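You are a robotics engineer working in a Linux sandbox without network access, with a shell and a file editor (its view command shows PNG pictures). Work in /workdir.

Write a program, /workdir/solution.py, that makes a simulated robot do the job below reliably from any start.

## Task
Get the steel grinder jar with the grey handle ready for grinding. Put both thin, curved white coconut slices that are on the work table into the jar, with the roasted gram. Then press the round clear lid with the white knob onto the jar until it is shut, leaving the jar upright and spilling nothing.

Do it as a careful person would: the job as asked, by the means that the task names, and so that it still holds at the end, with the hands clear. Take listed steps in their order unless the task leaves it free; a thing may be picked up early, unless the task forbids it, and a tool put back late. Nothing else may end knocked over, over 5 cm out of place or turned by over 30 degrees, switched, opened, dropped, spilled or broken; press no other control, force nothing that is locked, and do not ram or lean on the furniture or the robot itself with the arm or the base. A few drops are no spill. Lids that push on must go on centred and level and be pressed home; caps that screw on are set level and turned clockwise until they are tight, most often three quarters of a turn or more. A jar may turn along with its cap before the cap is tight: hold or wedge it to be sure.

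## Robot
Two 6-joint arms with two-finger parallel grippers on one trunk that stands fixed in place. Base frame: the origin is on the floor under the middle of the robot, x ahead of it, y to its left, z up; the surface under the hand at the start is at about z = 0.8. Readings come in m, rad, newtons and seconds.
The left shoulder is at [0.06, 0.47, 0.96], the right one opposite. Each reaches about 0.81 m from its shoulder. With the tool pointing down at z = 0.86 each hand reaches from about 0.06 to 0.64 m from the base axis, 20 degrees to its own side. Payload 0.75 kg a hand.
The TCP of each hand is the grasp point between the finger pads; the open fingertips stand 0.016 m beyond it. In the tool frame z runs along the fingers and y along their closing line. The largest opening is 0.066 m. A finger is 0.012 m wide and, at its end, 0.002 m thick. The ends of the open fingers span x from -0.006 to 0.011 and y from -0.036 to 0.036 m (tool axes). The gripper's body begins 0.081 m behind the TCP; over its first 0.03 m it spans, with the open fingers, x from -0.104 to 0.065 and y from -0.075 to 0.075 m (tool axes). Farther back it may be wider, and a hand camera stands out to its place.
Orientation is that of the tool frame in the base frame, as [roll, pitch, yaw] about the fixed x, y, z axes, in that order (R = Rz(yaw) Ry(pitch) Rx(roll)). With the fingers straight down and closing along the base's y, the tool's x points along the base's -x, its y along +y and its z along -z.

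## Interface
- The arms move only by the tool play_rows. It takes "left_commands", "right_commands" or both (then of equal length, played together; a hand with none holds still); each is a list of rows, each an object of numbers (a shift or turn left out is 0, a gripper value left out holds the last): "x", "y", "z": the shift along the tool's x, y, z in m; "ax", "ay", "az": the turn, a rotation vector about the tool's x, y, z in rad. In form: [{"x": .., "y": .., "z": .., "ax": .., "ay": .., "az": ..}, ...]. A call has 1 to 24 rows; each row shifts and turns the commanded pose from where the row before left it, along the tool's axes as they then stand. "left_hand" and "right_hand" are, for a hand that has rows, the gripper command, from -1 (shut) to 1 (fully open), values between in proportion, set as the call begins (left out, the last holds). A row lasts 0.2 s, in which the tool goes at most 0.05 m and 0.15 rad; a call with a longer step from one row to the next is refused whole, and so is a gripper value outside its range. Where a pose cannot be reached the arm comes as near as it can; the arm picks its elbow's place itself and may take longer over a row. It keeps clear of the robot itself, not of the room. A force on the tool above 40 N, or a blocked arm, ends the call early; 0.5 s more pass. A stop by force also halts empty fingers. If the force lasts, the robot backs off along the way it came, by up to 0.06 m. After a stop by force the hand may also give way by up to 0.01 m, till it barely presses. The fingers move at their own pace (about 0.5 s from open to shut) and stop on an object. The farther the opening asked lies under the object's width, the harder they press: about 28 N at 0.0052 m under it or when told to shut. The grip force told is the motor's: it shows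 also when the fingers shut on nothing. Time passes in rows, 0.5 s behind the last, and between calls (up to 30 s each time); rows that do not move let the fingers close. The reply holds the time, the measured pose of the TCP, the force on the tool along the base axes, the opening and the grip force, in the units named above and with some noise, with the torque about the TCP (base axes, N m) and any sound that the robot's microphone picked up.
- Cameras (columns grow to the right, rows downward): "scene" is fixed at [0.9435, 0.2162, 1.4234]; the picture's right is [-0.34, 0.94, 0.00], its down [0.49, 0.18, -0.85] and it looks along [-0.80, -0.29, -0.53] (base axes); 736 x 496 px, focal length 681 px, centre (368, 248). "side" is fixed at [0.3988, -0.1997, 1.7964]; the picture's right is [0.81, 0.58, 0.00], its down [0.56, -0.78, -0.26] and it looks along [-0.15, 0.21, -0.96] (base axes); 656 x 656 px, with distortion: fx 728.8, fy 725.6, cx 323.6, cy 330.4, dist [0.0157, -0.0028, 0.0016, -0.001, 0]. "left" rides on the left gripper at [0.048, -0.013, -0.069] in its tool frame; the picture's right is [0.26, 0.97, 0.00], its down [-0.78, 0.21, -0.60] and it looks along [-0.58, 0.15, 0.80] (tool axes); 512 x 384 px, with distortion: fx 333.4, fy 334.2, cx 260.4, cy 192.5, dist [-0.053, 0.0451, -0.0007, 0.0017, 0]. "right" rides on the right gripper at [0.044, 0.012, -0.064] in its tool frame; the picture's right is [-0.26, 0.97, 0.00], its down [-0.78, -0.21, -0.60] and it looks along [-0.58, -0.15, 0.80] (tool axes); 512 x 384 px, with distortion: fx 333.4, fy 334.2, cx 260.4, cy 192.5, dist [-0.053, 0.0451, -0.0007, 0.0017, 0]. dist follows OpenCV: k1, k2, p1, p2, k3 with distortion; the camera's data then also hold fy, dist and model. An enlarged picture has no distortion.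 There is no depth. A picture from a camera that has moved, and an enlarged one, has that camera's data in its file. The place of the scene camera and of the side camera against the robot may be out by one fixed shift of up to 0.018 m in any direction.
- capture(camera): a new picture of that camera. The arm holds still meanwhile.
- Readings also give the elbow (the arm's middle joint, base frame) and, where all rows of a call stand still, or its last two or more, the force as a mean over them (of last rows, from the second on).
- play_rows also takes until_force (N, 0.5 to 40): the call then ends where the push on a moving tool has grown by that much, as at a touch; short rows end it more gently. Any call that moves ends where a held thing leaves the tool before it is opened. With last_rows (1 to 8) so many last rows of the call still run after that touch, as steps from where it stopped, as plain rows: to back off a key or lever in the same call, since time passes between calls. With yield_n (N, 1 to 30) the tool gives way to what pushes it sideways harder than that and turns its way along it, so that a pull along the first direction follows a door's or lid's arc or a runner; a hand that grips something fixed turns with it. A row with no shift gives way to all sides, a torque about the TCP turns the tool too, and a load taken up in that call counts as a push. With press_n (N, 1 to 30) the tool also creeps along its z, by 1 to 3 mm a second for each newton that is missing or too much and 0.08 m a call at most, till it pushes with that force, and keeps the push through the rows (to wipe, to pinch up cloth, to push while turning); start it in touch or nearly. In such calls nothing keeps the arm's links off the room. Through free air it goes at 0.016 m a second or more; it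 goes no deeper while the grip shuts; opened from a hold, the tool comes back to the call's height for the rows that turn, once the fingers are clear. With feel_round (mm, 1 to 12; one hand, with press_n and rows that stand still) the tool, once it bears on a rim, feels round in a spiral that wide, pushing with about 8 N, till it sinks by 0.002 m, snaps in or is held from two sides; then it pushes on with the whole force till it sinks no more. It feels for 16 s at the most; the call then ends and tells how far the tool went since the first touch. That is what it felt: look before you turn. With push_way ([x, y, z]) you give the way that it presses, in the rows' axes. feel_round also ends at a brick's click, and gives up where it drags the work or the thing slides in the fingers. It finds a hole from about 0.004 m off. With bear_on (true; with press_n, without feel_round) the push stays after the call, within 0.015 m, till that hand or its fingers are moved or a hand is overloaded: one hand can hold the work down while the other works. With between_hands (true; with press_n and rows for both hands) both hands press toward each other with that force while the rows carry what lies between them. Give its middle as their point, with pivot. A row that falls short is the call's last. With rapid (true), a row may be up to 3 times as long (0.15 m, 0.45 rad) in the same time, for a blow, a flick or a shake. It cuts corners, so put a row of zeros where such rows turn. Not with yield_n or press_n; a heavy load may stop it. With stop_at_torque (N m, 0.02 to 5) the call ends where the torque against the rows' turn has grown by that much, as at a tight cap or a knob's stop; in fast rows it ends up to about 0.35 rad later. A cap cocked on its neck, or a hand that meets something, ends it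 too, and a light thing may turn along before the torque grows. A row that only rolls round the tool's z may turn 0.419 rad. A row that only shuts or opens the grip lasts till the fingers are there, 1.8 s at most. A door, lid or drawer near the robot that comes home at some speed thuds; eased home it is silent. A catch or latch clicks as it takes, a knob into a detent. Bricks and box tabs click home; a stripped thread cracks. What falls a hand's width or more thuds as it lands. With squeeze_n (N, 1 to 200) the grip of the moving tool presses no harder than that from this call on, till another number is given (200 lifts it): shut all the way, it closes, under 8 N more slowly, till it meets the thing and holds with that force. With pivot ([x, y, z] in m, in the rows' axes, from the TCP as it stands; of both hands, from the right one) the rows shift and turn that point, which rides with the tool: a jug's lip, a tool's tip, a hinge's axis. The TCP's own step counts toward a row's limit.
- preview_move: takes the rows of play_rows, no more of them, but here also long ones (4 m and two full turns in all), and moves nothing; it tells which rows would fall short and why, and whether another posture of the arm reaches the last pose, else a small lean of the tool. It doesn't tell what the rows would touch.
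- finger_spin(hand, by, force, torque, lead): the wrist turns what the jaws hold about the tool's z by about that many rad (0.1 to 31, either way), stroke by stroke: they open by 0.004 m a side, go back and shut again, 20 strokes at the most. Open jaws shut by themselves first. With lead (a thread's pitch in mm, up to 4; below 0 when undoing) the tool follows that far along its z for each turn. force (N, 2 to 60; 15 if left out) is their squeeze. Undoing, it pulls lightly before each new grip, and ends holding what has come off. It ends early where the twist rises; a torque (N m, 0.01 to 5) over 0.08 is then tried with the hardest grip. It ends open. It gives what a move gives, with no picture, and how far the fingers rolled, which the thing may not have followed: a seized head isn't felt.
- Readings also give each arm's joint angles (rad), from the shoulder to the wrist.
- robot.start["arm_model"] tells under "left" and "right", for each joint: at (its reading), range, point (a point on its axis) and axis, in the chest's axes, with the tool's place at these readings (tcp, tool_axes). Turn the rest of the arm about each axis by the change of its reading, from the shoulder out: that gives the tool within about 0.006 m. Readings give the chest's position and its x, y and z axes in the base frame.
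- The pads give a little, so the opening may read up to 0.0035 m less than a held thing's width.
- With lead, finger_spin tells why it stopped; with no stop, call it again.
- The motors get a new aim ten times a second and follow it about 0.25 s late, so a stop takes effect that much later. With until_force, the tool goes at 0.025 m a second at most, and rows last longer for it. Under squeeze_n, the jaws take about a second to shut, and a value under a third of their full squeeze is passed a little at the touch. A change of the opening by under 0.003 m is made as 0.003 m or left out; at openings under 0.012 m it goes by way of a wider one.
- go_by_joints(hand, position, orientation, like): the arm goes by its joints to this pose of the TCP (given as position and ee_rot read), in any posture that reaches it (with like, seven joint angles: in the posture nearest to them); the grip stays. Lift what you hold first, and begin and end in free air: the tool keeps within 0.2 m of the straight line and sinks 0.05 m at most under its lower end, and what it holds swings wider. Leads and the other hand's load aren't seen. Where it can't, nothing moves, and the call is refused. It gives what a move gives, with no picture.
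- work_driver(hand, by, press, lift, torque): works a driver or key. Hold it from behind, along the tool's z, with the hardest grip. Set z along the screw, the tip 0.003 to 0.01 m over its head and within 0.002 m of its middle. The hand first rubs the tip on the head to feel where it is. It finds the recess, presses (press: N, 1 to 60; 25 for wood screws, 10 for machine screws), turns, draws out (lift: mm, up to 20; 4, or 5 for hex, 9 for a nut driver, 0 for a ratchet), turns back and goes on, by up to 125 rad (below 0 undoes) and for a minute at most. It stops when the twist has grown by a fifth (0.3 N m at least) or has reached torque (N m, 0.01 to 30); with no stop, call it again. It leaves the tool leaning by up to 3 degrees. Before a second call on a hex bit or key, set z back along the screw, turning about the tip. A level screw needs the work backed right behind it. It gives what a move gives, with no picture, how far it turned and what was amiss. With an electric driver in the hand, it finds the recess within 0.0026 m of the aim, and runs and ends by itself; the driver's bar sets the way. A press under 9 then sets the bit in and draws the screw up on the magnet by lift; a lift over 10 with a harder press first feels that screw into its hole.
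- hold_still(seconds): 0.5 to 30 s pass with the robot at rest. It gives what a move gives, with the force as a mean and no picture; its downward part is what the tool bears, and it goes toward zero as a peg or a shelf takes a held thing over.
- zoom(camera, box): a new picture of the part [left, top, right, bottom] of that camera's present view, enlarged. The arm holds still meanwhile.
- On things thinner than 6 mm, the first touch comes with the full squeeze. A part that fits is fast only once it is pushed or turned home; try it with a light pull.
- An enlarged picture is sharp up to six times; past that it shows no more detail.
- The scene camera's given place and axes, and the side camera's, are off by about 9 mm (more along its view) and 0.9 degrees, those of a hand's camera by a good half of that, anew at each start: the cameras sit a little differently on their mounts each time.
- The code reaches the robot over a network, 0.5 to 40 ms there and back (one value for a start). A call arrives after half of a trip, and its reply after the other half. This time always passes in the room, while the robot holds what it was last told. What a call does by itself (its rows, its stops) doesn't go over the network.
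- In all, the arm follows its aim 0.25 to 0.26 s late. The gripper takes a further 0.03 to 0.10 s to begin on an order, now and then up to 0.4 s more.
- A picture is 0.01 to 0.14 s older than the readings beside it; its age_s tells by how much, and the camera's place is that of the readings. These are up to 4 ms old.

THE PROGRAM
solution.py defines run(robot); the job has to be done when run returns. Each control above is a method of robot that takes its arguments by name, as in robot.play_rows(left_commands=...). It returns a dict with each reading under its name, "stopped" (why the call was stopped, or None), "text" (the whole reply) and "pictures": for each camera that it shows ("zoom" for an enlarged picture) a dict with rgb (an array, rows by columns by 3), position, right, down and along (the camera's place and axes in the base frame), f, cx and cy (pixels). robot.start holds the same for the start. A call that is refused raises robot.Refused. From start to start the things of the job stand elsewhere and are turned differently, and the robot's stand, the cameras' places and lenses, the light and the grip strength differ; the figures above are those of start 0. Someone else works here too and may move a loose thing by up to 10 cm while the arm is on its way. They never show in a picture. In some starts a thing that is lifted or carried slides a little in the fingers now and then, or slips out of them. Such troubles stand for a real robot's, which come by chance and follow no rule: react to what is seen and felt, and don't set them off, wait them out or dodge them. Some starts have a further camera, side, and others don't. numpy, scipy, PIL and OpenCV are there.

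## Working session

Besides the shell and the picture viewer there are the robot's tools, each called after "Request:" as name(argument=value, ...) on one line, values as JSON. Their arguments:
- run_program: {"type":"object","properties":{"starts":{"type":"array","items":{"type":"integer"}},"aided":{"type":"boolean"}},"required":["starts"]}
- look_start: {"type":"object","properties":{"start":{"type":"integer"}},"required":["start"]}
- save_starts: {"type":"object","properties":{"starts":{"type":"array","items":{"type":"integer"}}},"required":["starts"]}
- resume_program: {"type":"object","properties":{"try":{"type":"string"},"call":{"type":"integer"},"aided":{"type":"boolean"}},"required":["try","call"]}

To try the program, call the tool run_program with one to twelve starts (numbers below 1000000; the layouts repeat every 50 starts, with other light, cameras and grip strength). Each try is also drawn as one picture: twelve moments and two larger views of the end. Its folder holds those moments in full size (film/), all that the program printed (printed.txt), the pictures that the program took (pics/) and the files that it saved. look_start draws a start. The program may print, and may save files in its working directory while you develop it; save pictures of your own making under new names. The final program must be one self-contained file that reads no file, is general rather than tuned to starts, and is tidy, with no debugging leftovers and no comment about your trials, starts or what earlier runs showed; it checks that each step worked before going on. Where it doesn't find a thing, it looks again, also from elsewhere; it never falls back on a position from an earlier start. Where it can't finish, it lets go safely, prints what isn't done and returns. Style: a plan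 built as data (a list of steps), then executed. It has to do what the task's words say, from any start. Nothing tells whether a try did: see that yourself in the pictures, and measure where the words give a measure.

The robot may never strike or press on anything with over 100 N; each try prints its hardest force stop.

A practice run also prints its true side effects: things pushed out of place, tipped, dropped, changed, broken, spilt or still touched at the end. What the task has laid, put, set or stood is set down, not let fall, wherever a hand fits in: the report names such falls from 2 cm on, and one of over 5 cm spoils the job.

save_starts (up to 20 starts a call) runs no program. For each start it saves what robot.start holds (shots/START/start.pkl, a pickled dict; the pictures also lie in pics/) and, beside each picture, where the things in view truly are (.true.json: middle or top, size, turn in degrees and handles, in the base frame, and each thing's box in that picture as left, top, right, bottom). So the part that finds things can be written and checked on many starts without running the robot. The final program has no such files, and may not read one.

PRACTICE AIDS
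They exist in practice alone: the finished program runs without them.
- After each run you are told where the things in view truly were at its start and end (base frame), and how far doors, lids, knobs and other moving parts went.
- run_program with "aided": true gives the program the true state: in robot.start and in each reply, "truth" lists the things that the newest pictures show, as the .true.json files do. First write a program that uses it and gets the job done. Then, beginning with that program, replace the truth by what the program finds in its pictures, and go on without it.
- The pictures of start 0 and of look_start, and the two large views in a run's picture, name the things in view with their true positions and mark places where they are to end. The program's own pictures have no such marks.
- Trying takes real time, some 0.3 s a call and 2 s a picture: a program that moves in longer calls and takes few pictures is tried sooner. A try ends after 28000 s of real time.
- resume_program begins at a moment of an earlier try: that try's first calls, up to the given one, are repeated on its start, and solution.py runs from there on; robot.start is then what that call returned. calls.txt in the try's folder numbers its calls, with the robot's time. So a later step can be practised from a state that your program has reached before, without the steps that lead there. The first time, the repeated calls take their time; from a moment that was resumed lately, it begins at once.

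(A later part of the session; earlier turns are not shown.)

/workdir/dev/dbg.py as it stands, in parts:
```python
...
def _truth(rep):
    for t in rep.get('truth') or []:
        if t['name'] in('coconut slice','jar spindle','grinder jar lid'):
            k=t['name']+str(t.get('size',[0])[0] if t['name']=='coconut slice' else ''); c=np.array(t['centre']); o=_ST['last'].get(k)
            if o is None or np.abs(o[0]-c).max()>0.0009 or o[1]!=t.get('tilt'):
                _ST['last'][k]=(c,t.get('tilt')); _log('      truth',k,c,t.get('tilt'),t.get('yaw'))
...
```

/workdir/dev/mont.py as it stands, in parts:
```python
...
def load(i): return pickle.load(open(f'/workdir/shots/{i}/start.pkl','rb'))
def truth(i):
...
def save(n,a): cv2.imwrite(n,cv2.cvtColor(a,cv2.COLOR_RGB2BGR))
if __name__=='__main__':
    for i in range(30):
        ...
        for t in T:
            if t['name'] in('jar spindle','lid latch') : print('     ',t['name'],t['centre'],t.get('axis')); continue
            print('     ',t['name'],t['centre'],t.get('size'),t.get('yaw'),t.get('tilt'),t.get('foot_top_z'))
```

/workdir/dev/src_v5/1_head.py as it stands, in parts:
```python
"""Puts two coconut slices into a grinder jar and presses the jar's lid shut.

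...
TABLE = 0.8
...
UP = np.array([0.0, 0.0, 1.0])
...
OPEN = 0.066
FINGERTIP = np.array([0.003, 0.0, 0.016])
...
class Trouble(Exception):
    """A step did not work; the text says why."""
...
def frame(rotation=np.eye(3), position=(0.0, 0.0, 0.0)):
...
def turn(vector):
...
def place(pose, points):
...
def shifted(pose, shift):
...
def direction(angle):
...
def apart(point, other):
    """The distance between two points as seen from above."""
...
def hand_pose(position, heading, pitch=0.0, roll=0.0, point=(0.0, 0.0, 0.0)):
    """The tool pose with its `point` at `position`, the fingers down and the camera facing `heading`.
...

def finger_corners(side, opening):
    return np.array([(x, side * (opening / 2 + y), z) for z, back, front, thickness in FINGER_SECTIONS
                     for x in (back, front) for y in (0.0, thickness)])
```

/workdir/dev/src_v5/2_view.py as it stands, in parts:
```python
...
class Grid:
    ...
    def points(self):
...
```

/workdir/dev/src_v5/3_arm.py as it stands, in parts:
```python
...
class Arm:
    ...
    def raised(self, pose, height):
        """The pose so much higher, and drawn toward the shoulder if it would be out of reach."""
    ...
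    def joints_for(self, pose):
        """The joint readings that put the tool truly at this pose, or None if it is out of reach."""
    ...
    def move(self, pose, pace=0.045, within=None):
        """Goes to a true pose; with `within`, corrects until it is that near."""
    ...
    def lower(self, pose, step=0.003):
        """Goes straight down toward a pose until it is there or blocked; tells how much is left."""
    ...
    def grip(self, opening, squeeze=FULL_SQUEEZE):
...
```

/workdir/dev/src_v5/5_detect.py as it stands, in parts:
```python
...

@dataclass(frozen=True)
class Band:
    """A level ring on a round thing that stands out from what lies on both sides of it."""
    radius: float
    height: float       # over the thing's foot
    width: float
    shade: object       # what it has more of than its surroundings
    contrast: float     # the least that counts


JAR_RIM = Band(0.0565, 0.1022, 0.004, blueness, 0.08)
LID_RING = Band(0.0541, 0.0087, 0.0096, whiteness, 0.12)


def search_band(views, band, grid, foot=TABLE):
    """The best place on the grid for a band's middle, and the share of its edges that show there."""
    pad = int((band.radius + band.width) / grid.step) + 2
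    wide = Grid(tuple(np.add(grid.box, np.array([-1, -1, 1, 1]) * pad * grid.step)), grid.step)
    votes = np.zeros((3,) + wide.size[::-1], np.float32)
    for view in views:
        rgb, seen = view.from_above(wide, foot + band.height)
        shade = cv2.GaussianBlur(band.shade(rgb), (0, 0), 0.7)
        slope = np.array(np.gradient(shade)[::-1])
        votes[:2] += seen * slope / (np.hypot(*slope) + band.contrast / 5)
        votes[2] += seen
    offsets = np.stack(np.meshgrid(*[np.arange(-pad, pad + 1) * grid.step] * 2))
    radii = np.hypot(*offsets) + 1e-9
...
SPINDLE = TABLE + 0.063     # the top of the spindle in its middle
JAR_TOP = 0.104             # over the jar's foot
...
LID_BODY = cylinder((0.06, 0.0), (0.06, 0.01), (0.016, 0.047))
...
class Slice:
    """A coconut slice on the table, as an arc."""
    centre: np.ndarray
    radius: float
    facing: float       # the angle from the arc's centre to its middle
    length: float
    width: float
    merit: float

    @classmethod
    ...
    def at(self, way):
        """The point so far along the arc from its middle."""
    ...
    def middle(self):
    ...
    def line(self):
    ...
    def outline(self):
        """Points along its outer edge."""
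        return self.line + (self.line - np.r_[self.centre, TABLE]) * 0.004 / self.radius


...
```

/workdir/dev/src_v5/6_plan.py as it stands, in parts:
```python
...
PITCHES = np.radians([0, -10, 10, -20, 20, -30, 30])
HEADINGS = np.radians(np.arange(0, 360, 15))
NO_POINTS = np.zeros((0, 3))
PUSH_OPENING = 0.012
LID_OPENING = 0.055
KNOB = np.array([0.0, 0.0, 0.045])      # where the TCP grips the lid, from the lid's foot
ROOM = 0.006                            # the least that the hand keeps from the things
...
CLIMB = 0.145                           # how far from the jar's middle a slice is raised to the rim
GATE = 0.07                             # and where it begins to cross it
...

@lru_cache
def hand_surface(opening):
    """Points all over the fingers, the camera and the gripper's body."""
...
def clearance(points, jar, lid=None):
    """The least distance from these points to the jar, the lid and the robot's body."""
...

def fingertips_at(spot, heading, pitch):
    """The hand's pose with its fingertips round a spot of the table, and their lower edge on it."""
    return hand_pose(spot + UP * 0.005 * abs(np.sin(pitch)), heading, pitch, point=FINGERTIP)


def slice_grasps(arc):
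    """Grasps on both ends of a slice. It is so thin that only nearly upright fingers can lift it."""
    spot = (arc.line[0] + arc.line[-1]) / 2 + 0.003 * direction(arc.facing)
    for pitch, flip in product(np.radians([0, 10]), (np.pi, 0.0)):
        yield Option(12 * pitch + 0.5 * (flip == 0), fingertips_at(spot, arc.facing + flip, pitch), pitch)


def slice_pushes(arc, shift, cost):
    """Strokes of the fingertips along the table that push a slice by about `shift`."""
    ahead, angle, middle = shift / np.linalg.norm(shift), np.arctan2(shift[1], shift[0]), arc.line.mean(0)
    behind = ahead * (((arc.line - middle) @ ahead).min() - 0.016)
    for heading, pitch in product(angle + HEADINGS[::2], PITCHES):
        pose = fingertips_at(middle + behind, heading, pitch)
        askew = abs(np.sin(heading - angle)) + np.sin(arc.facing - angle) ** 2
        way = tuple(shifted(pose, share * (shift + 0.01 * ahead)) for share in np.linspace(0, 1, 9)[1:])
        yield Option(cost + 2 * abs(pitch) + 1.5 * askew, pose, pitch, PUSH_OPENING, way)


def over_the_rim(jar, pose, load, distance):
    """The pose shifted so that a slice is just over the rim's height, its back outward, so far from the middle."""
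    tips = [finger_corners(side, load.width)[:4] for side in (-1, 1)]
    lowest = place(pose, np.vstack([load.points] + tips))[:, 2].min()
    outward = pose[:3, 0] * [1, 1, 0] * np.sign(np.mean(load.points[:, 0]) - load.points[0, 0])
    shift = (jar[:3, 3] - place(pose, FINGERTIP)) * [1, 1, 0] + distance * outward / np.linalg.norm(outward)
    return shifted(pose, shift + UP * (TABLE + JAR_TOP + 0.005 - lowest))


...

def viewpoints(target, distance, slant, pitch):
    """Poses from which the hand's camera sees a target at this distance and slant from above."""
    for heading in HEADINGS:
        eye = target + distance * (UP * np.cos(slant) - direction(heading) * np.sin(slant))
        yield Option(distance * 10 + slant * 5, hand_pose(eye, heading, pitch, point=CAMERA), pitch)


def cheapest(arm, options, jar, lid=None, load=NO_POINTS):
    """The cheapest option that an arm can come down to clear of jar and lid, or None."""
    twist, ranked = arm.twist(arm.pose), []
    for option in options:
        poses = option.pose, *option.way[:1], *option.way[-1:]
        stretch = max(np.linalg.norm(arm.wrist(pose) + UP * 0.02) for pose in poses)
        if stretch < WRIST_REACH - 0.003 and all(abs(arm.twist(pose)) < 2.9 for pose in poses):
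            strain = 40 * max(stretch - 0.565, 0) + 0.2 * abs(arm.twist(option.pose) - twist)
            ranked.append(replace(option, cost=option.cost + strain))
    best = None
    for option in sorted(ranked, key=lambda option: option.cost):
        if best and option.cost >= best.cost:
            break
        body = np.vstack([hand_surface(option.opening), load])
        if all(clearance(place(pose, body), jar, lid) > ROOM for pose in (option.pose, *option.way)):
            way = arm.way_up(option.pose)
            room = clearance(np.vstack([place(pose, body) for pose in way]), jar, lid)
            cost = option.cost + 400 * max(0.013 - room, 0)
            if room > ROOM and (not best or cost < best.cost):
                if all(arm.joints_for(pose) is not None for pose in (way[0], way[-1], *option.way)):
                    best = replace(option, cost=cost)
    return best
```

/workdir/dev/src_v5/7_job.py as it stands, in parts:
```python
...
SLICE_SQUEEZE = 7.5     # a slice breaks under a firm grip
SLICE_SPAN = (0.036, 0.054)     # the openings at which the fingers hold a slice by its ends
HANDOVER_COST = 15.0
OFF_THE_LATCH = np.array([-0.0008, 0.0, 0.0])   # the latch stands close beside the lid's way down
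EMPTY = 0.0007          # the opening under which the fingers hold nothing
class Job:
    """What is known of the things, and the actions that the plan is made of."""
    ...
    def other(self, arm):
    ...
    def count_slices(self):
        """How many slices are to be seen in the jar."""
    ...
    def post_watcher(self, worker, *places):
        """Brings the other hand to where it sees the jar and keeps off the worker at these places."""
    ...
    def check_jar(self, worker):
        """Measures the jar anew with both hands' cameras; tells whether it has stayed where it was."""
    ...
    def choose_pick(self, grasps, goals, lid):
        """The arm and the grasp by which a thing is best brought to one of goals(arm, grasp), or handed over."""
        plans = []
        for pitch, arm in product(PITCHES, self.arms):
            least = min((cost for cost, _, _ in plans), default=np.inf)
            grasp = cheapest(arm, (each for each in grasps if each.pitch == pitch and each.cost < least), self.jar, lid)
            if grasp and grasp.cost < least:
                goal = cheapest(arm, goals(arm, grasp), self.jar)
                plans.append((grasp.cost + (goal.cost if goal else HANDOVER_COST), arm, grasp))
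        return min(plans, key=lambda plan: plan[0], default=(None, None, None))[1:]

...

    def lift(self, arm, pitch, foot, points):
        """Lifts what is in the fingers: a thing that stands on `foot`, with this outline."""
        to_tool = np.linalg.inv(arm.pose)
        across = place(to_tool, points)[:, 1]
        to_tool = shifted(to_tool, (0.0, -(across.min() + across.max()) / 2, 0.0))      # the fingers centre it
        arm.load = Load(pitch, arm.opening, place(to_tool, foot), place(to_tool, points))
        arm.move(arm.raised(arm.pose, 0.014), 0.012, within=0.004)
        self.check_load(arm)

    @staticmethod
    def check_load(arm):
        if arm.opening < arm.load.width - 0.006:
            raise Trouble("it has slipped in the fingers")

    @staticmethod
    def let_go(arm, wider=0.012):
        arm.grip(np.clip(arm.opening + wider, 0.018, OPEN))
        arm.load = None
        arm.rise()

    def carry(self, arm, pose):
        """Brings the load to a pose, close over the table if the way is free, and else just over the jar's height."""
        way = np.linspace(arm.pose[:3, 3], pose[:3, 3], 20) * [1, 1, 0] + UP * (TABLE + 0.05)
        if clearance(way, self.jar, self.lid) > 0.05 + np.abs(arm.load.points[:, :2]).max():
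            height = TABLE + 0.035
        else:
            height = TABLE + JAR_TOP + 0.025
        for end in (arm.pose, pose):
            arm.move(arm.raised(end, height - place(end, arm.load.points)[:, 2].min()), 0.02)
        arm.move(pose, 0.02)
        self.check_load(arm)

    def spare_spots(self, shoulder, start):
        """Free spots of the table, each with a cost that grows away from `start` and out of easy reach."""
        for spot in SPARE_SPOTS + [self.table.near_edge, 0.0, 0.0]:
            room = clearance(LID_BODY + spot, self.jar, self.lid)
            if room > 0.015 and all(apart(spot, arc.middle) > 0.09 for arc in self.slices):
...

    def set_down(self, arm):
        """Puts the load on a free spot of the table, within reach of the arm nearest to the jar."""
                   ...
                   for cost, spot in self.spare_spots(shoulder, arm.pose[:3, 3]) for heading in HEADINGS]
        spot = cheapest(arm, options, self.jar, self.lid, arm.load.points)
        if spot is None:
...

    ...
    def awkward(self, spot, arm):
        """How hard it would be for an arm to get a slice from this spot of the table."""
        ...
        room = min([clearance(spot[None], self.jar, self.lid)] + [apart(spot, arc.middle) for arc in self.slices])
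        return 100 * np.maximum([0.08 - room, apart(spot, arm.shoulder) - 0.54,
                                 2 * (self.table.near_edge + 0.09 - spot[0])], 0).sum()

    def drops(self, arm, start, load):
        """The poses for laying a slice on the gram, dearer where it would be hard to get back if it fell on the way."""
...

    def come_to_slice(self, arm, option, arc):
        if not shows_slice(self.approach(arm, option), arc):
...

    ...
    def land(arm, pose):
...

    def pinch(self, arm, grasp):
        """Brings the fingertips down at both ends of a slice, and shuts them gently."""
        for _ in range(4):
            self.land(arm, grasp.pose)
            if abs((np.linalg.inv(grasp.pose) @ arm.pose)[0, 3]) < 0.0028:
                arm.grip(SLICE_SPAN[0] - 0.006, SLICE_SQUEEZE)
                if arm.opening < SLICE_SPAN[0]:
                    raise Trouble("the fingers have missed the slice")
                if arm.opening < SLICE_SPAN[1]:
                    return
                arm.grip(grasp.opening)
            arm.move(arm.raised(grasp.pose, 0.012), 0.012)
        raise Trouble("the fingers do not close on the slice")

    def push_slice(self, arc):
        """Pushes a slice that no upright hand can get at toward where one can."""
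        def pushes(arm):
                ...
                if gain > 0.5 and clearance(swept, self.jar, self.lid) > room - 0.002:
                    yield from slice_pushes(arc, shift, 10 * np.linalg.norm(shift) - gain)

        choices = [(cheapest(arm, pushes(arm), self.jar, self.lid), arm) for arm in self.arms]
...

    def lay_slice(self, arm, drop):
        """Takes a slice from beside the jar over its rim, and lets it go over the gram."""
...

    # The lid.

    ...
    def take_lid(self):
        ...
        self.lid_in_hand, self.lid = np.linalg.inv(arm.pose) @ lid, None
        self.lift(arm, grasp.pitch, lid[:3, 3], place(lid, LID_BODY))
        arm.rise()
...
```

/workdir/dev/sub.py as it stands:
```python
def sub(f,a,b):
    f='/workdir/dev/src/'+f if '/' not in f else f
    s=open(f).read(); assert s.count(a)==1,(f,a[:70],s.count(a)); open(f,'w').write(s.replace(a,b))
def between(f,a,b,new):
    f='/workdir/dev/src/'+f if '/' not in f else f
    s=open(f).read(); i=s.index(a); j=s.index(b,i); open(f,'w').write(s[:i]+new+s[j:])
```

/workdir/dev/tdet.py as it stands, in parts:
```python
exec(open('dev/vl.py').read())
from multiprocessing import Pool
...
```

```bash
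cd /workdir; python3 - <<'E'
import sys
sys.path.insert(0,'dev')
from sub import sub, between
f='6_plan.py'
between(f,'@dataclass(frozen=True)\nclass Option','@lru_cache','''@dataclass(frozen=True)
class Load:
    """A thing in the fingers."""
    pitch: float            # of the hand when the thing is level
    foot: np.ndarray        # a point that it stands on, in the tool frame
    points: np.ndarray      # its outline, in the tool frame
    width: float
    headroom: float = 0.0   # that it needs over the jar's rim, as it may swing down in the fingers


@dataclass(frozen=True)
class Option:
    """A pose of the hand for some purpose; the more awkward, the more it costs."""
    cost: float
    pose: np.ndarray
    pitch: float = 0.0
    opening: float = OPEN
    way: tuple = ()         # further poses that the hand has to pass
    load: Load = None       # what the fingers will hold

    def holding(self, foot, points, *sizes):
        to_tool = np.linalg.inv(self.pose)
        return replace(self, load=Load(self.pitch, place(to_tool, foot), place(to_tool, points), *sizes))


''')
between(f,'def slice_grasps','def slice_pushes','''def slice_grasps(arc):
    """Grasps on a slice. It is so thin that only nearly upright fingers, their tips on the table, can lift it.

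    It is pinched across, unless it is so tightly curved that it would roll over: then it is taken by its ends.
    """
    if arc.radius < 0.027:
        spot = (arc.line[0] + arc.line[-1]) / 2 + 0.003 * direction(arc.facing)
        for pitch, flip in product(np.radians([0, 10]), (np.pi, 0.0)):
            grasp = Option(12 * pitch + 0.5 * (flip == 0), fingertips_at(spot, arc.facing + flip, pitch), pitch)
            yield grasp.holding(arc.middle, arc.outline, 0.042, 0.005)
    else:
        for way, side, skew in product(np.linspace(-0.012, 0.012, 5), (-1, 1), np.radians([0, -10, 10, -20, 20])):
            pose = fingertips_at(arc.at(way), arc.facing + way / arc.radius + side * np.pi / 2 + skew, 0.0)
            grasp = Option((130 * way) ** 2 + 6 * abs(skew), pose, 0.0, 0.022)
            yield grasp.holding(arc.middle, arc.outline, 0.007, 0.015)


''')
between(f,'def over_the_rim','def viewpoints','''def over_the_rim(jar, pose, load, offset):
    """The pose shifted so that a slice is just higher than the jar's rim, and so far off its middle."""
    tips = [finger_corners(side, load.width)[:4] for side in (-1, 1)]
    lowest = place(pose, np.vstack([load.points] + tips))[:, 2].min()
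    shift = (jar[:3, 3] + offset - place(pose, FINGERTIP)) * [1, 1, 0]
    return shifted(pose, shift + UP * (TABLE + JAR_TOP + load.headroom - lowest))


def slice_drops(jar, load, outward):
    """Poses that hold a slice just over the gram and the spindle, when it has come over the rim from `outward`.

    It gets under the rim soonest with its back trailing.
    """
    opening = max(round(load.width + 0.006, 3), 0.018)
    asides = (0.0,) if load.width > 0.02 else (0.0, -0.012, 0.012)
    back = load.foot - load.points.mean(0)
    for heading, pitch, roll, aside in product(HEADINGS, PITCHES, np.radians([0, -10, 10, -20, 20]), asides):
        pose = hand_pose(jar[:3, 3] + UP * JAR_TOP, heading, pitch, roll, (-0.001, aside, -0.017))
        way = tuple(over_the_rim(jar, pose, load, distance * outward + UP * 0.002) for distance in (CLIMB, GATE))
        x, y, z = (place(pose, load.points) - jar[:3, 3] * [1, 1, 0]).T
        cost = (4 * abs(pitch) + 4 * abs(roll) + 300 * (z.mean() - z.min()) + max(1 - np.hypot(x, y).min() / 0.012, 0)
                + 0.5 * (1 - outward @ pose[:3, :3] @ back / np.linalg.norm(back)))
        for height in (0.0, 0.003, 0.006, 0.01):
            yield Option(cost + 300 * height, shifted(pose, UP * (SPINDLE + 0.004 + height - z.min())), pitch, opening, way)


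def way_in(jar, drop, load, outward):
    """Poses that lead a slice over the jar's rim and under it again as soon as may be, lest it fall far."""
    body = np.vstack([hand_surface(round(load.width, 3)), load.points])
    for distance in np.arange(0.038, -0.02, -0.003):
        inside = over_the_rim(jar, drop, load, distance * outward)
        dipped = shifted(inside, -UP * (load.headroom + 0.004))
        if clearance(place(dipped, body), jar) > ROOM * 0.6:
            break
    return [inside, dipped, shifted(drop, UP * 0.01)]


def knob_grasps(lid, pitches):
    """Grasps on the knob of a lid at this pose; leaning toward the camera spoils its view."""
    for heading, pitch in product(HEADINGS, pitches):
        pose = lid @ hand_pose(KNOB, heading, pitch, point=(0.002, 0.0, 0.0))
        grasp = Option(3 * abs(pitch) + 10 * max(pitch, 0), pose, pitch, LID_OPENING)
        yield grasp.holding(lid[:3, 3], place(lid, LID_BODY), 0.028)


''')
sub(f,"way = tuple(over_the_rim(jar, pose, load, distance * outward + UP * 0.002) for distance in (CLIMB, GATE))","way = tuple(over_the_rim(jar, pose, load, distance * outward) for distance in (CLIMB, GATE))")
sub(f,"strain = 40 * max(stretch - 0.565, 0)","strain = 70 * max(stretch - 0.562, 0)")
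sub(f,"""        if all(clearance(place(pose, body), jar, lid) > ROOM for pose in (option.pose, *option.way)):""","""        if all(clearance(place(pose, body), jar, lid) > ROOM for pose in (option.pose, *option.way)):""")
sub('5_detect.py','''        """Points along its outer edge."""
        return self.line + (self.line - np.r_[self.centre, TABLE]) * 0.004 / self.radius''','''        """Points along both of its edges."""
        outward = (self.line - np.r_[self.centre, TABLE]) / self.radius
        return np.vstack([self.line + side * 0.004 * outward for side in (-1, 1)])''')
sub('1_head.py','''def finger_corners''','''def heading_of(pose):
    return np.arctan2(-pose[0, 1], pose[1, 1])


def finger_corners''')
f='7_job.py'
sub(f,"SLICE_SPAN = (0.036, 0.054)     # the openings at which the fingers hold a slice by its ends\n","")
between(f,'    def lift(self','    @staticmethod\n    def let_go','''    def lift(self, arm, grasp):
        arm.load = replace(grasp.load, width=arm.opening)
        arm.move(arm.raised(arm.pose, 0.014), 0.012, within=0.004)
        self.check_load(arm)

    @staticmethod
    def check_load(arm):
        if arm.opening < max(arm.load.width - 0.006, EMPTY):
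            raise Trouble("it has slipped in the fingers")

''')
between(f,'    def carry(self','    def spare_spots','''    def carry(self, arm, pose):
        """Brings the load level to over or under a pose, and then to it. It stays low where the way is free."""
        level = hand_pose(place(pose, arm.load.foot), heading_of(pose), arm.load.pitch, point=arm.load.foot)
        way = np.linspace(arm.pose[:3, 3], level[:3, 3], 20) * [1, 1, 0] + UP * (TABLE + 0.05)
        free = clearance(way, self.jar, self.lid) > 0.025 + np.linalg.norm(arm.load.points[:, :2], axis=1).max()
        height = TABLE + (0.043 if free else JAR_TOP + 0.025)
        for end in (arm.pose, level):
            arm.move(arm.raised(end, height - place(end, arm.load.foot)[2]), 0.02)
        arm.move(pose, 0.02)
        self.check_load(arm)

''')
between(f,'    def drops(self','    def come_to_slice','''    def gateway(self, arm, start):
        """The side from which a slice comes to the jar: near, off the handle, and where it can be got back if it falls."""
        def cost(outward):
            climb, gate = (self.jar[:3, 3] + distance * outward for distance in (CLIMB, GATE))
            spots = np.vstack([np.linspace(start, climb, 5), np.linspace(climb, gate, 3)])
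            return 10 * apart(start, climb) + 0.25 * sum(self.awkward(spot, arm) for spot in spots)

        return min((outward for outward in direction(HEADINGS) if outward @ self.jar[:3, 0] < 0.6), key=cost)

    def drops(self, arm, grasp):
        return slice_drops(self.jar, grasp.load, self.gateway(arm, grasp.pose[:3, 3]))

    def off_slices(self, grasps):
        """These grasps, made dearer where the other slice lies between or under the fingers."""
        others = np.vstack([NO_POINTS] + [arc.line for arc in self.slices])
        for grasp in grasps:
            x, y, _ = (place(np.linalg.inv(grasp.pose), others) - FINGERTIP).T
            in_the_way = (np.abs(x) < 0.011) & (np.abs(y) < grasp.opening / 2 + 0.008)
            yield replace(grasp, cost=grasp.cost + 5 * in_the_way.sum())

''')
between(f,'    def pinch(self','    def push_slice','''    def pinch(self, arm, grasp):
        """Brings the fingertips down on both sides of a slice, and shuts them gently."""
        for _ in range(4):
            self.land(arm, grasp.pose)
            if abs((np.linalg.inv(grasp.pose) @ arm.pose)[0, 3]) < 0.0028:
                arm.grip(max(grasp.load.width - 0.012, 0.0), SLICE_SQUEEZE)
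                if arm.opening < grasp.load.width - 0.005:
                    raise Trouble("the fingers have missed the slice")
                if arm.opening < grasp.load.width + 0.005:
                    return
                arm.grip(grasp.opening)
            arm.move(arm.raised(grasp.pose, 0.012), 0.012)
        raise Trouble("the fingers do not close on the slice")

''')
between(f,'    def lay_slice','    # The lid.','''    def lay_slice(self, arm, drop, outward):
        """Takes a slice from beside the jar over its rim, and lets it go over the gram."""
        arm.move(over_the_rim(self.jar, drop.pose, arm.load, GATE * outward), 0.015, within=0.0015)
        arm.move(over_the_rim(self.jar, drop.pose, arm.load, 0.052 * outward), 0.012)
        self.check_load(arm)
        self.released += 1
        for pose in way_in(self.jar, drop.pose, arm.load, outward):
            arm.move(pose, 0.012)
        if arm.lower(drop.pose, 0.005) > 0.015:
            raise Trouble("the hand does not get down to the gram")
        self.let_go(arm, drop.opening - arm.opening)

    def load_slice(self):
        """Brings one slice from the table onto the gram, or else to where it is easier to get at."""
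        if not self.slices:
            raise Trouble("no slice is in sight on the table")
        arc = self.slices.pop(0)
        arm, grasp = self.choose_pick(list(self.off_slices(slice_grasps(arc))), self.drops, self.lid)
        if arm is None:
            return self.push_slice(arc)
        self.come_to_slice(arm, grasp, arc)
        self.pinch(arm, grasp)
        self.lift(arm, grasp)
        for _ in range(3):
            jar, outward = self.jar, self.gateway(arm, arm.pose[:3, 3])
            drop = cheapest(arm, slice_drops(jar, arm.load, outward), jar, self.lid, arm.load.points)
            if drop is None:
                return self.set_down(arm)
            self.post_watcher(arm, arm.pose[:3, 3], drop.way[0][:3, 3])
            self.carry(arm, drop.way[0])
            if self.check_jar(arm):
                self.lay_slice(arm, replace(drop, pose=shifted(drop.pose, (self.jar - jar)[:3, 3])), outward)
                self.loaded = min(self.count_slices(), self.released)
                return
        raise Trouble("the jar does not stay put")

''')
sub(f,"self.lift(arm, grasp.pitch, lid[:3, 3], place(lid, LID_BODY))","self.lift(arm, grasp)")
sub(f,"goal = cheapest(arm, goals(arm, grasp), self.jar)","goal = cheapest(arm, goals(arm, grasp), self.jar)")
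E
grep -n "load" dev/src/6_plan.py | sed -n 1,60p | grep -n "def cheapest\|hand_surface(option"
```

```text
17:153:def cheapest(arm, options, jar, lid=None, load=NO_POINTS):
18:166:        body = np.vstack([hand_surface(option.opening), load])
```

```bash
cd /workdir; python3 - <<'E'
import sys
sys.path.insert(0,'dev')
from sub import sub, between
f='6_plan.py'
sub(f,"0.042, 0.005)","0.042, 0.0065)")
sub(f,"def cheapest(arm, options, jar, lid=None, load=NO_POINTS):","def cheapest(arm, options, jar, lid=None):")
sub(f,"body = np.vstack([hand_surface(option.opening), load])","body = hand_surface(option.opening)")
between(f,"        way = tuple(over_the_rim(jar, pose, load, distance","def way_in",'''        x, y, z = (place(pose, load.points) - jar[:3, 3] * [1, 1, 0]).T
        radii = np.hypot(x, y)
        if radii.max() < 0.045:
            way = tuple(over_the_rim(jar, pose, load, distance * outward) for distance in (CLIMB, GATE))
            cost = (4 * abs(pitch) + 4 * abs(roll) + 300 * (z.mean() - z.min()) + max(1 - radii.min() / 0.012, 0)
                    + 0.5 * (1 - outward @ pose[:3, :3] @ back / np.linalg.norm(back)))
            pose = shifted(pose, UP * (SPINDLE + 0.004 - z.min()))
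            for height in (0.0, 0.003, 0.006, 0.01):
                yield Option(cost + 300 * height, shifted(pose, UP * height), pitch, opening, way)


''')
f='7_job.py'
sub(f,"jar, self.lid, arm.load.points)\n            if drop","jar, self.lid)\n            if drop")
sub(f,"spot = cheapest(arm, options, self.jar, self.lid, arm.load.points)","spot = cheapest(arm, options, self.jar, self.lid)")
E
cat > dev/off.py <<'E'
exec(open('dev/vl.py').read())
from mont import load
import time,types
from multiprocessing import Pool
class R: pass
def mkjob(i):
    r=R(); r.start=load(i); job=Job(r); T=truth(i)
    g=lambda n:[t for t in T if t['name']==n]
    if not (g('jar spindle') and g('grinder jar') and g('grinder jar lid')): return None,None
    c=np.array(g('jar spindle')[0]['centre']); h=np.array(g('grinder jar')[0]['handles'][0])
    job.jar=frame(turn(UP*np.arctan2(*(h-c)[1::-1])),[*c[:2],TABLE]); job.lid=frame(position=[*g('grinder jar lid')[0]['centre'][:2],TABLE])
    job.table=types.SimpleNamespace(near_edge=0.215 if job.lid[0,3]<0.415 else 0.265)
    return job,g
def mkarc(c,f,tight):
    R0,L,sag=(0.0185,0.047,0.007) if tight else (0.039,0.056,0.005)
    m=np.array(c[:2])+sag*direction(f)[:2]
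    return Slice(m-R0*direction(f)[:2],R0,f,L,0.008,0.7)
class Stop(Exception): pass
def chain(job,arc,depth=0):
    """text of the multi-stage plan"""
    if depth>3: return 'LOOP'
    arm,gr=job.choose_pick(list(slice_grasps(arc)),job.drops,job.lid)
    if arm is None:
        def stop(arm,push,arc): raise Stop(arm,push)
        job.come_to_slice=stop
        try: job.push_slice(arc)
        except Stop as e:
            arm,p=e.args; sh=(p.way[-1]-p.pose)[:2,3]; sh=sh*(1-0.02/np.linalg.norm(sh))
            return 'PUSH %s p%d %s > '%(arm.name[0],round(np.degrees(p.pitch)),(sh*1e3).round())+chain(job,replace(arc,centre=arc.centre+sh),depth+1)
        except Trouble: return 'NONE %s'%arc.middle.round(3)
    ld=gr.load; out=job.gateway(arm,gr.pose[:3,3])
    d=cheapest(arm,job.drops(arm,gr),job.jar,job.lid)
    if d is None:
        def stop(arm,pose): raise Stop(pose)
        job.carry=stop; arm.load=ld; arm.joints=arm.joints_for(gr.pose); job.other(arm).park=lambda:None
        try: job.set_down(arm)
        except Stop as e:
            arm.load=None; M=shifted(e.args[0],-UP*0.025)@np.linalg.inv(gr.pose)
            new=replace(arc,centre=place(M,np.r_[arc.centre,TABLE])[:2],facing=arc.facing+np.arctan2(M[1,0],M[0,0]))
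            return '%s HANDOVER %s > '%(arm.name[0],new.middle[:2].round(2))+chain(job,new,depth+1)
        except Trouble: return 'NOSPOT'
    w=way_in(job.jar,d.pose,ld,out); top=place(d.way[0],FINGERTIP)-job.jar[:3,3]
    way = np.linspace(gr.pose[:3, 3], d.way[0][:3, 3], 20) * [1, 1, 0] + UP * (TABLE + 0.05)
    return '%s%s p%d>p%d r%d h%.0f in%.0f az%d d%.0f %s c%.0f'%('T' if arc.radius<0.027 else 'G',arm.name[0],np.degrees(gr.pitch),round(np.degrees(d.pitch)),round(np.degrees(np.arcsin(d.pose[2,1]))),1e3*(place(d.pose,ld.points)[:,2].mean()+0.003-0.8585),
       1e3*apart(place(w[0],FINGERTIP),job.jar[:3,3]),np.degrees(np.arctan2(top[1],top[0])),1e3*apart(arc.middle,top+job.jar[:3,3]),'low' if clearance(way,job.jar,job.lid)>0.025+np.linalg.norm(ld.points[:,:2],axis=1).max() else 'HIGH',d.cost)
def work(i):
    job,g=mkjob(i)
    if job is None: return '%d missing'%i
    out=[]; t0=time.time()
    for t in g('coconut slice'):
        out.append(chain(job,mkarc(t['centre'],np.radians(t['yaw'])+np.pi/2,t['size'][0]<0.047)))
    return '%d jar %s h%d e%.3f | '%(i,job.jar[:2,3].round(2),np.degrees(np.arctan2(job.jar[1,0],job.jar[0,0])),job.table.near_edge)+' | '.join(out)+' %.0fs'%(time.time()-t0)
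if __name__=='__main__':
    cv2.setNumThreads(1)
    with Pool(2) as p:
        for l in p.imap(work,[int(a) for a in sys.argv[1:]] or range(30)): print(l,flush=True)
E
OMP_NUM_THREADS=1 python3 dev/off.py
```

```text
0 jar [0.32 0.03] h-168 e0.215 | Gr p0>p0 r10 h13 in17 az-59 d139 low c2 | Tr p0>p0 r0 h12 in23 az-75 d82 low c4 2s
1 jar [0.36 0.09] h9 e0.215 | PUSH r p10 [  0. -30.] > Gr p0>p30 r10 h25 in29 az-90 d37 low c7 | Tr p0>p-30 r0 h26 in35 az-105 d51 low c10 2s
2 jar [0.36 0.  ] h-2 e0.215 | Gr p0>p0 r10 h13 in17 az-59 d29 low c2 | PUSH r p-20 [ 21. -21.] > PUSH r p10 [29. -8.] > NONE [ 0.362 -0.142  0.8  ] 2s
3 jar [0.32 0.04] h2 e0.265 | Gr p0>p0 r10 h13 in29 az-59 d43 low c2 | Tr p0>p10 r0 h13 in23 az-59 d71 low c5 2s
4 jar [0.27 0.01] h-2 e0.215 | PUSH r p-30 [-16. -58.] > Gr p0>p0 r0 h12 in20 az-59 d118 low c1 | Tr p0>p0 r0 h12 in26 az-59 d92 low c3 2s
5 jar [0.36 0.1 ] h0 e0.265 | Gr p0>p30 r10 h25 in29 az-90 d119 low c8 | Tr p0>p30 r0 h26 in23 az-90 d134 low c10 2s
6 jar [0.36 0.05] h0 e0.265 | Gr p0>p0 r20 h15 in20 az-75 d51 low c3 | Tr p0>p20 r0 h21 in20 az-75 d113 low c7 2s
7 missing
8 jar [ 0.33 -0.01] h4 e0.265 | Gr p0>p0 r0 h12 in35 az-59 d34 low c1 | Tr p0>p0 r0 h12 in23 az-59 d111 low c3 2s
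9 jar [0.38 0.09] h-3 e0.265 | Gr p0>p30 r-10 h25 in20 az-90 d116 low c8 | Tr p0>p30 r0 h22 in29 az-90 d144 low c9 2s
10 jar [0.31 0.05] h0 e0.215 | Gr p0>p0 r-10 h13 in26 az-59 d147 low c3 | Tr p10>p10 r0 h15 in20 az-59 d23 low c5 2s
11 jar [0.28 0.04] h2 e0.215 | Gr p0>p0 r10 h13 in35 az-59 d112 low c1 | Tr p10>p10 r0 h15 in23 az-59 d11 low c4 2s
12 jar [0.44 0.07] h14 e0.215 | Gr p0>p30 r10 h25 in26 az-105 d112 low c8 | Tr p0>p30 r0 h26 in32 az-120 d66 low c11 2s
13 jar [0.32 0.03] h-3 e0.215 | Gr p0>p0 r-10 h13 in26 az-75 d96 low c2 | Tr p0>p10 r0 h13 in23 az-59 d58 low c5 2s
14 jar [ 0.43 -0.02] h-52 e0.215 | Gr p0>p10 r10 h14 in23 az-120 d111 low c3 | Tr p0>p10 r0 h13 in26 az-120 d96 low c5 2s
15 missing
16 jar [0.28 0.05] h-86 e0.215 | PUSH r p-20 [-23. -87.] > Gr p0>p0 r10 h13 in17 az-30 d150 low c2 | Tr p0>p10 r0 h13 in23 az-30 d231 HIGH c5 2s
17 jar [0.29 0.05] h1 e0.215 | PUSH r p30 [-42. -42.] > Gr p0>p0 r-10 h13 in26 az-59 d73 low c2 | Tr p0>p10 r0 h13 in23 az-59 d132 low c5 3s
18 jar [0.33 0.05] h-2 e0.215 | Gr p0>p0 r20 h15 in17 az-90 d131 low c3 | Tr p0>p10 r0 h13 in26 az-90 d49 low c5 2s
19 jar [0.36 0.1 ] h-177 e0.215 | Gr p0>p30 r-10 h26 in23 az-105 d119 low c9 | r HANDOVER [ 0.28 -0.04] > Tl p0>p10 r0 h16 in23 az-105 d46 low c6 3s
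20 jar [0.39 0.03] h5 e0.215 | PUSH r p20 [-26. -15.] > Gr p0>p0 r20 h15 in23 az-90 d134 low c3 | Tr p0>p20 r0 h18 in29 az-90 d158 low c6 2s
21 jar [0.41 0.11] h-1 e0.215 | Gr p0>p30 r-20 h26 in23 az-105 d53 low c13 | r HANDOVER [0.28 0.02] > Tl p0>p0 r0 h12 in26 az-135 d32 low c3 3s
22 jar [0.34 0.06] h1 e0.215 | Gr p0>p0 r20 h14 in35 az-90 d139 low c3 | PUSH r p10 [ 26. -15.] > Tr p10>p20 r0 h19 in20 az-75 d8 low c7 2s
23 jar [0.27 0.09] h-102 e0.215 | Gl p0>p0 r0 h12 in38 az0 d16 low c1 | Tl p0>p0 r0 h12 in23 az0 d91 low c4 2s
24 jar [ 0.3  -0.04] h91 e0.215 | Gr p0>p0 r0 h12 in29 az-30 d75 low c1 | PUSH r p20 [ 42. -42.] > Tr p0>p0 r0 h12 in26 az-75 d22 low c4 3s
25 jar [0.38 0.09] h-163 e0.215 | PUSH r p20 [-30. -52.] > Gr p0>p30 r-10 h25 in23 az-105 d173 low c9 | NONE [0.221 0.009 0.8  ] 3s
26 jar [0.31 0.1 ] h0 e0.215 | Gr p0>p10 r-20 h16 in23 az-90 d106 low c6 | Tr p0>p20 r0 h21 in23 az-90 d137 low c8 2s
27 jar [ 0.46 -0.01] h-88 e0.215 | Gr p0>p0 r20 h14 in38 az-150 d169 low c4 | Tr p0>p20 r0 h18 in29 az-150 d187 low c7 2s
28 jar [0.29 0.06] h-2 e0.215 | Gr p0>p0 r10 h13 in29 az-60 d17 low c2 | PUSH r p-30 [ 26. -15.] > Tr p0>p10 r0 h13 in23 az-75 d25 low c5 3s
29 jar [0.31 0.1 ] h0 e0.215 | Gr p0>p20 r-10 h20 in8 az-75 d45 low c6 | Tr p0>p20 r0 h18 in26 az-75 d98 low c8 2s
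```

```bash
cd /workdir; python3 - <<'E'
import sys
sys.path.insert(0,'dev')
from sub import sub, between
sub('7_job.py',"[0.08 - room,","[0.1 - room,")
E
grep "survey" runs/037_start25/log.txt | head -3 | cut -c1-250; grep calib runs/037_start25/log.txt | cut -c1-100
cat > dev/off2.py <<'E'
exec(open('dev/off.py').read().split("def work")[0])
def work(k):
    rnd=np.random.default_rng(k); 
    while True:
        i=int(rnd.integers(30)); job,g=mkjob(i)
        if job is None: continue
        t=g('coconut slice')[0]; out=job.gateway(job.arms[1],np.array(t['centre']))
        a=np.arctan2(out[1],out[0])+rnd.normal()*0.45; r=rnd.uniform(0.072,0.14)
        tight=rnd.random()<0.66
        arc=mkarc(job.jar[:3,3]+r*direction(a),rnd.uniform(0,6.28),tight)
        if clearance(arc.outline,job.jar,job.lid)>0.0 and arc.outline[:,0].min()>job.table.near_edge: break
    return k,i,r,tight,chain(job,arc)
if __name__=='__main__':
    cv2.setNumThreads(1)
    with Pool(2) as p: R=p.map(work,range(int(sys.argv[1])))
    for k,i,r,t,c in sorted(R,key=lambda x:x[2]):
        if 'NONE' in c or 'LOOP' in c or len(sys.argv)>2: print(k,i,'r%.0f'%(r*1e3),'T' if t else 'G',c[:130])
    import collections
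    print(collections.Counter((c.count('PUSH'),'NONE' in c or 'LOOP' in c) for *_,c in R))
E
OMP_NUM_THREADS=1 python3 dev/off2.py 100
```

```text
 103.0 #39 survey 8.0s jar [380.5  84.9] -164 lid [389.2 241.8 800. ] [([512.2, -101.8], [37.8, 52.5, 7.1], 0.32), ([217.3, 11.9], [17.8, 46.1, 7.2], 0.32)]
 279.1 #116 survey 6.7s jar [380.3  85.1] -164 lid [389.2 241.8 800. ] [([217.4, 11.6], [18.0, 46.5, 7.1], 0.38), ([557.3, -144.4], [46.8, 57.5, 7.3], 0.28)]
 443.6 #188 survey 7.3s jar [380.4  85.2] -164 lid [389.2 241.8 800. ] [([244.3, -29.1], [19.8, 45.3, 6.4], 0.48), ([557.6, -144.3], [46.5, 57.2, 7.4], 0.26)]
 103.0 #39 calib 5.9s 47 edge 211.2 [0.7  1.06]
64 28 r76 T NONE [ 0.324 -0.018  0.8  ]
37 4 r77 G NONE [ 0.29  -0.054  0.8  ]
27 0 r80 T NONE [ 0.385 -0.024  0.8  ]
20 26 r80 T NONE [0.362 0.048 0.8  ]
1 14 r82 G NONE [ 0.416 -0.094  0.8  ]
98 28 r91 T NONE [0.362 0.015 0.8  ]
6 13 r97 T NONE [ 0.414 -0.016  0.8  ]
Counter({(1, False): 55, (0, False): 28, (2, False): 9, (0, True): 7, (3, False): 1})
```

```bash
cd /workdir; python3 - <<'E'
import sys
sys.path.insert(0,'dev')
from sub import sub, between
f='6_plan.py'
between(f,'def fingertips_at','def slice_grasps','''def fingertips_at(spot, heading, pitch, roll=0.0):
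    """The hand's pose with its fingertips round a spot of the table, and their lowest edge on it."""
    height = 0.005 * abs(np.sin(pitch)) + (PUSH_OPENING / 2 + 0.002) * abs(np.sin(roll))
    return hand_pose(spot + UP * height, heading, pitch, roll, FINGERTIP)


''')
between(f,'def slice_pushes','def over_the_rim','''def slice_pushes(arc, shift, cost):
    """Strokes of the fingertips along the table that push a slice by about `shift`."""
    ahead, angle, middle = shift / np.linalg.norm(shift), np.arctan2(shift[1], shift[0]), arc.line.mean(0)
    behind = ahead * (((arc.line - middle) @ ahead).min() - 0.016)
    leans = [(pitch, 0.0) for pitch in PITCHES] + [(0.0, roll) for roll in np.radians([-20, 20, -35, 35])]
    for heading, (pitch, roll) in product(angle + HEADINGS[::2], leans):
        pose = fingertips_at(middle + behind, heading, pitch, roll)
        askew = abs(np.sin(heading - angle)) + np.sin(arc.facing - angle) ** 2
        way = tuple(shifted(pose, share * (shift + 0.01 * ahead)) for share in np.linspace(0, 1, 9)[1:])
        yield Option(cost + 2 * abs(pitch) + 4 * abs(roll) + 1.5 * askew, pose, pitch, PUSH_OPENING, way)


''')
f='7_job.py'
sub(f,"""                    yield from slice_pushes(arc, shift, 10 * np.linalg.norm(shift) - gain)
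""","""                    for push in slice_pushes(arc, shift, 10 * np.linalg.norm(shift) - gain):
                        if place(push.pose, FINGERTIP)[0] > self.table.near_edge + 0.01:
                            yield push
""")
E
OMP_NUM_THREADS=1 python3 dev/off2.py 100;  OMP_NUM_THREADS=1 python3 dev/off.py 2 4 16 17 22 24 25 28
```

```text
64 28 r76 T NONE [ 0.324 -0.018  0.8  ]
37 4 r77 G NONE [ 0.29  -0.054  0.8  ]
20 26 r80 T NONE [0.362 0.048 0.8  ]
1 14 r82 G NONE [ 0.416 -0.094  0.8  ]
98 28 r91 T NONE [0.362 0.015 0.8  ]
6 13 r97 T NONE [ 0.414 -0.016  0.8  ]
Counter({(1, False): 56, (0, False): 28, (2, False): 9, (0, True): 6, (3, False): 1})
2 jar [0.36 0.  ] h-2 e0.215 | Gr p0>p0 r10 h13 in17 az-59 d29 low c2 | PUSH r p0 [ 78. -45.] > Tr p0>p0 r0 h12 in23 az-90 d29 low c5 3s
4 jar [0.27 0.01] h-2 e0.215 | PUSH r p-20 [-64. -64.] > Gr p0>p0 r0 h12 in20 az-59 d69 low c1 | Tr p0>p0 r0 h12 in26 az-59 d92 low c3 3s
16 jar [0.28 0.05] h-86 e0.215 | PUSH r p-20 [-23. -87.] > Gr p0>p0 r10 h13 in17 az-30 d150 low c2 | Tr p0>p10 r0 h13 in23 az-30 d231 HIGH c5 3s
17 jar [0.29 0.05] h1 e0.215 | PUSH r p30 [-42. -42.] > Gr p0>p0 r-10 h13 in26 az-59 d73 low c2 | Tr p0>p10 r0 h13 in23 az-59 d132 low c5 3s
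22 jar [0.34 0.06] h1 e0.215 | Gr p0>p0 r20 h14 in35 az-90 d139 low c3 | PUSH r p10 [ 52. -30.] > Tr p0>p20 r0 h18 in29 az-75 d29 low c7 3s
24 jar [ 0.3  -0.04] h91 e0.215 | Gr p0>p0 r0 h12 in29 az-30 d75 low c1 | PUSH r p20 [ 30. -52.] > Tr p0>p0 r0 h12 in26 az-75 d37 low c3 3s
25 jar [0.38 0.09] h-163 e0.215 | PUSH r p20 [-30. -52.] > Gr p0>p30 r-10 h25 in23 az-105 d173 low c9 | PUSH r p0 [ -0. -60.] > Tl p0>p0 r0 h12 in32 az29 d359 HIGH c4 3s
28 jar [0.29 0.06] h-2 e0.215 | Gr p0>p0 r10 h13 in29 az-60 d17 low c2 | PUSH r p-30 [ 52. -30.] > Tr p0>p10 r0 h13 in23 az-75 d24 low c5 3s
```

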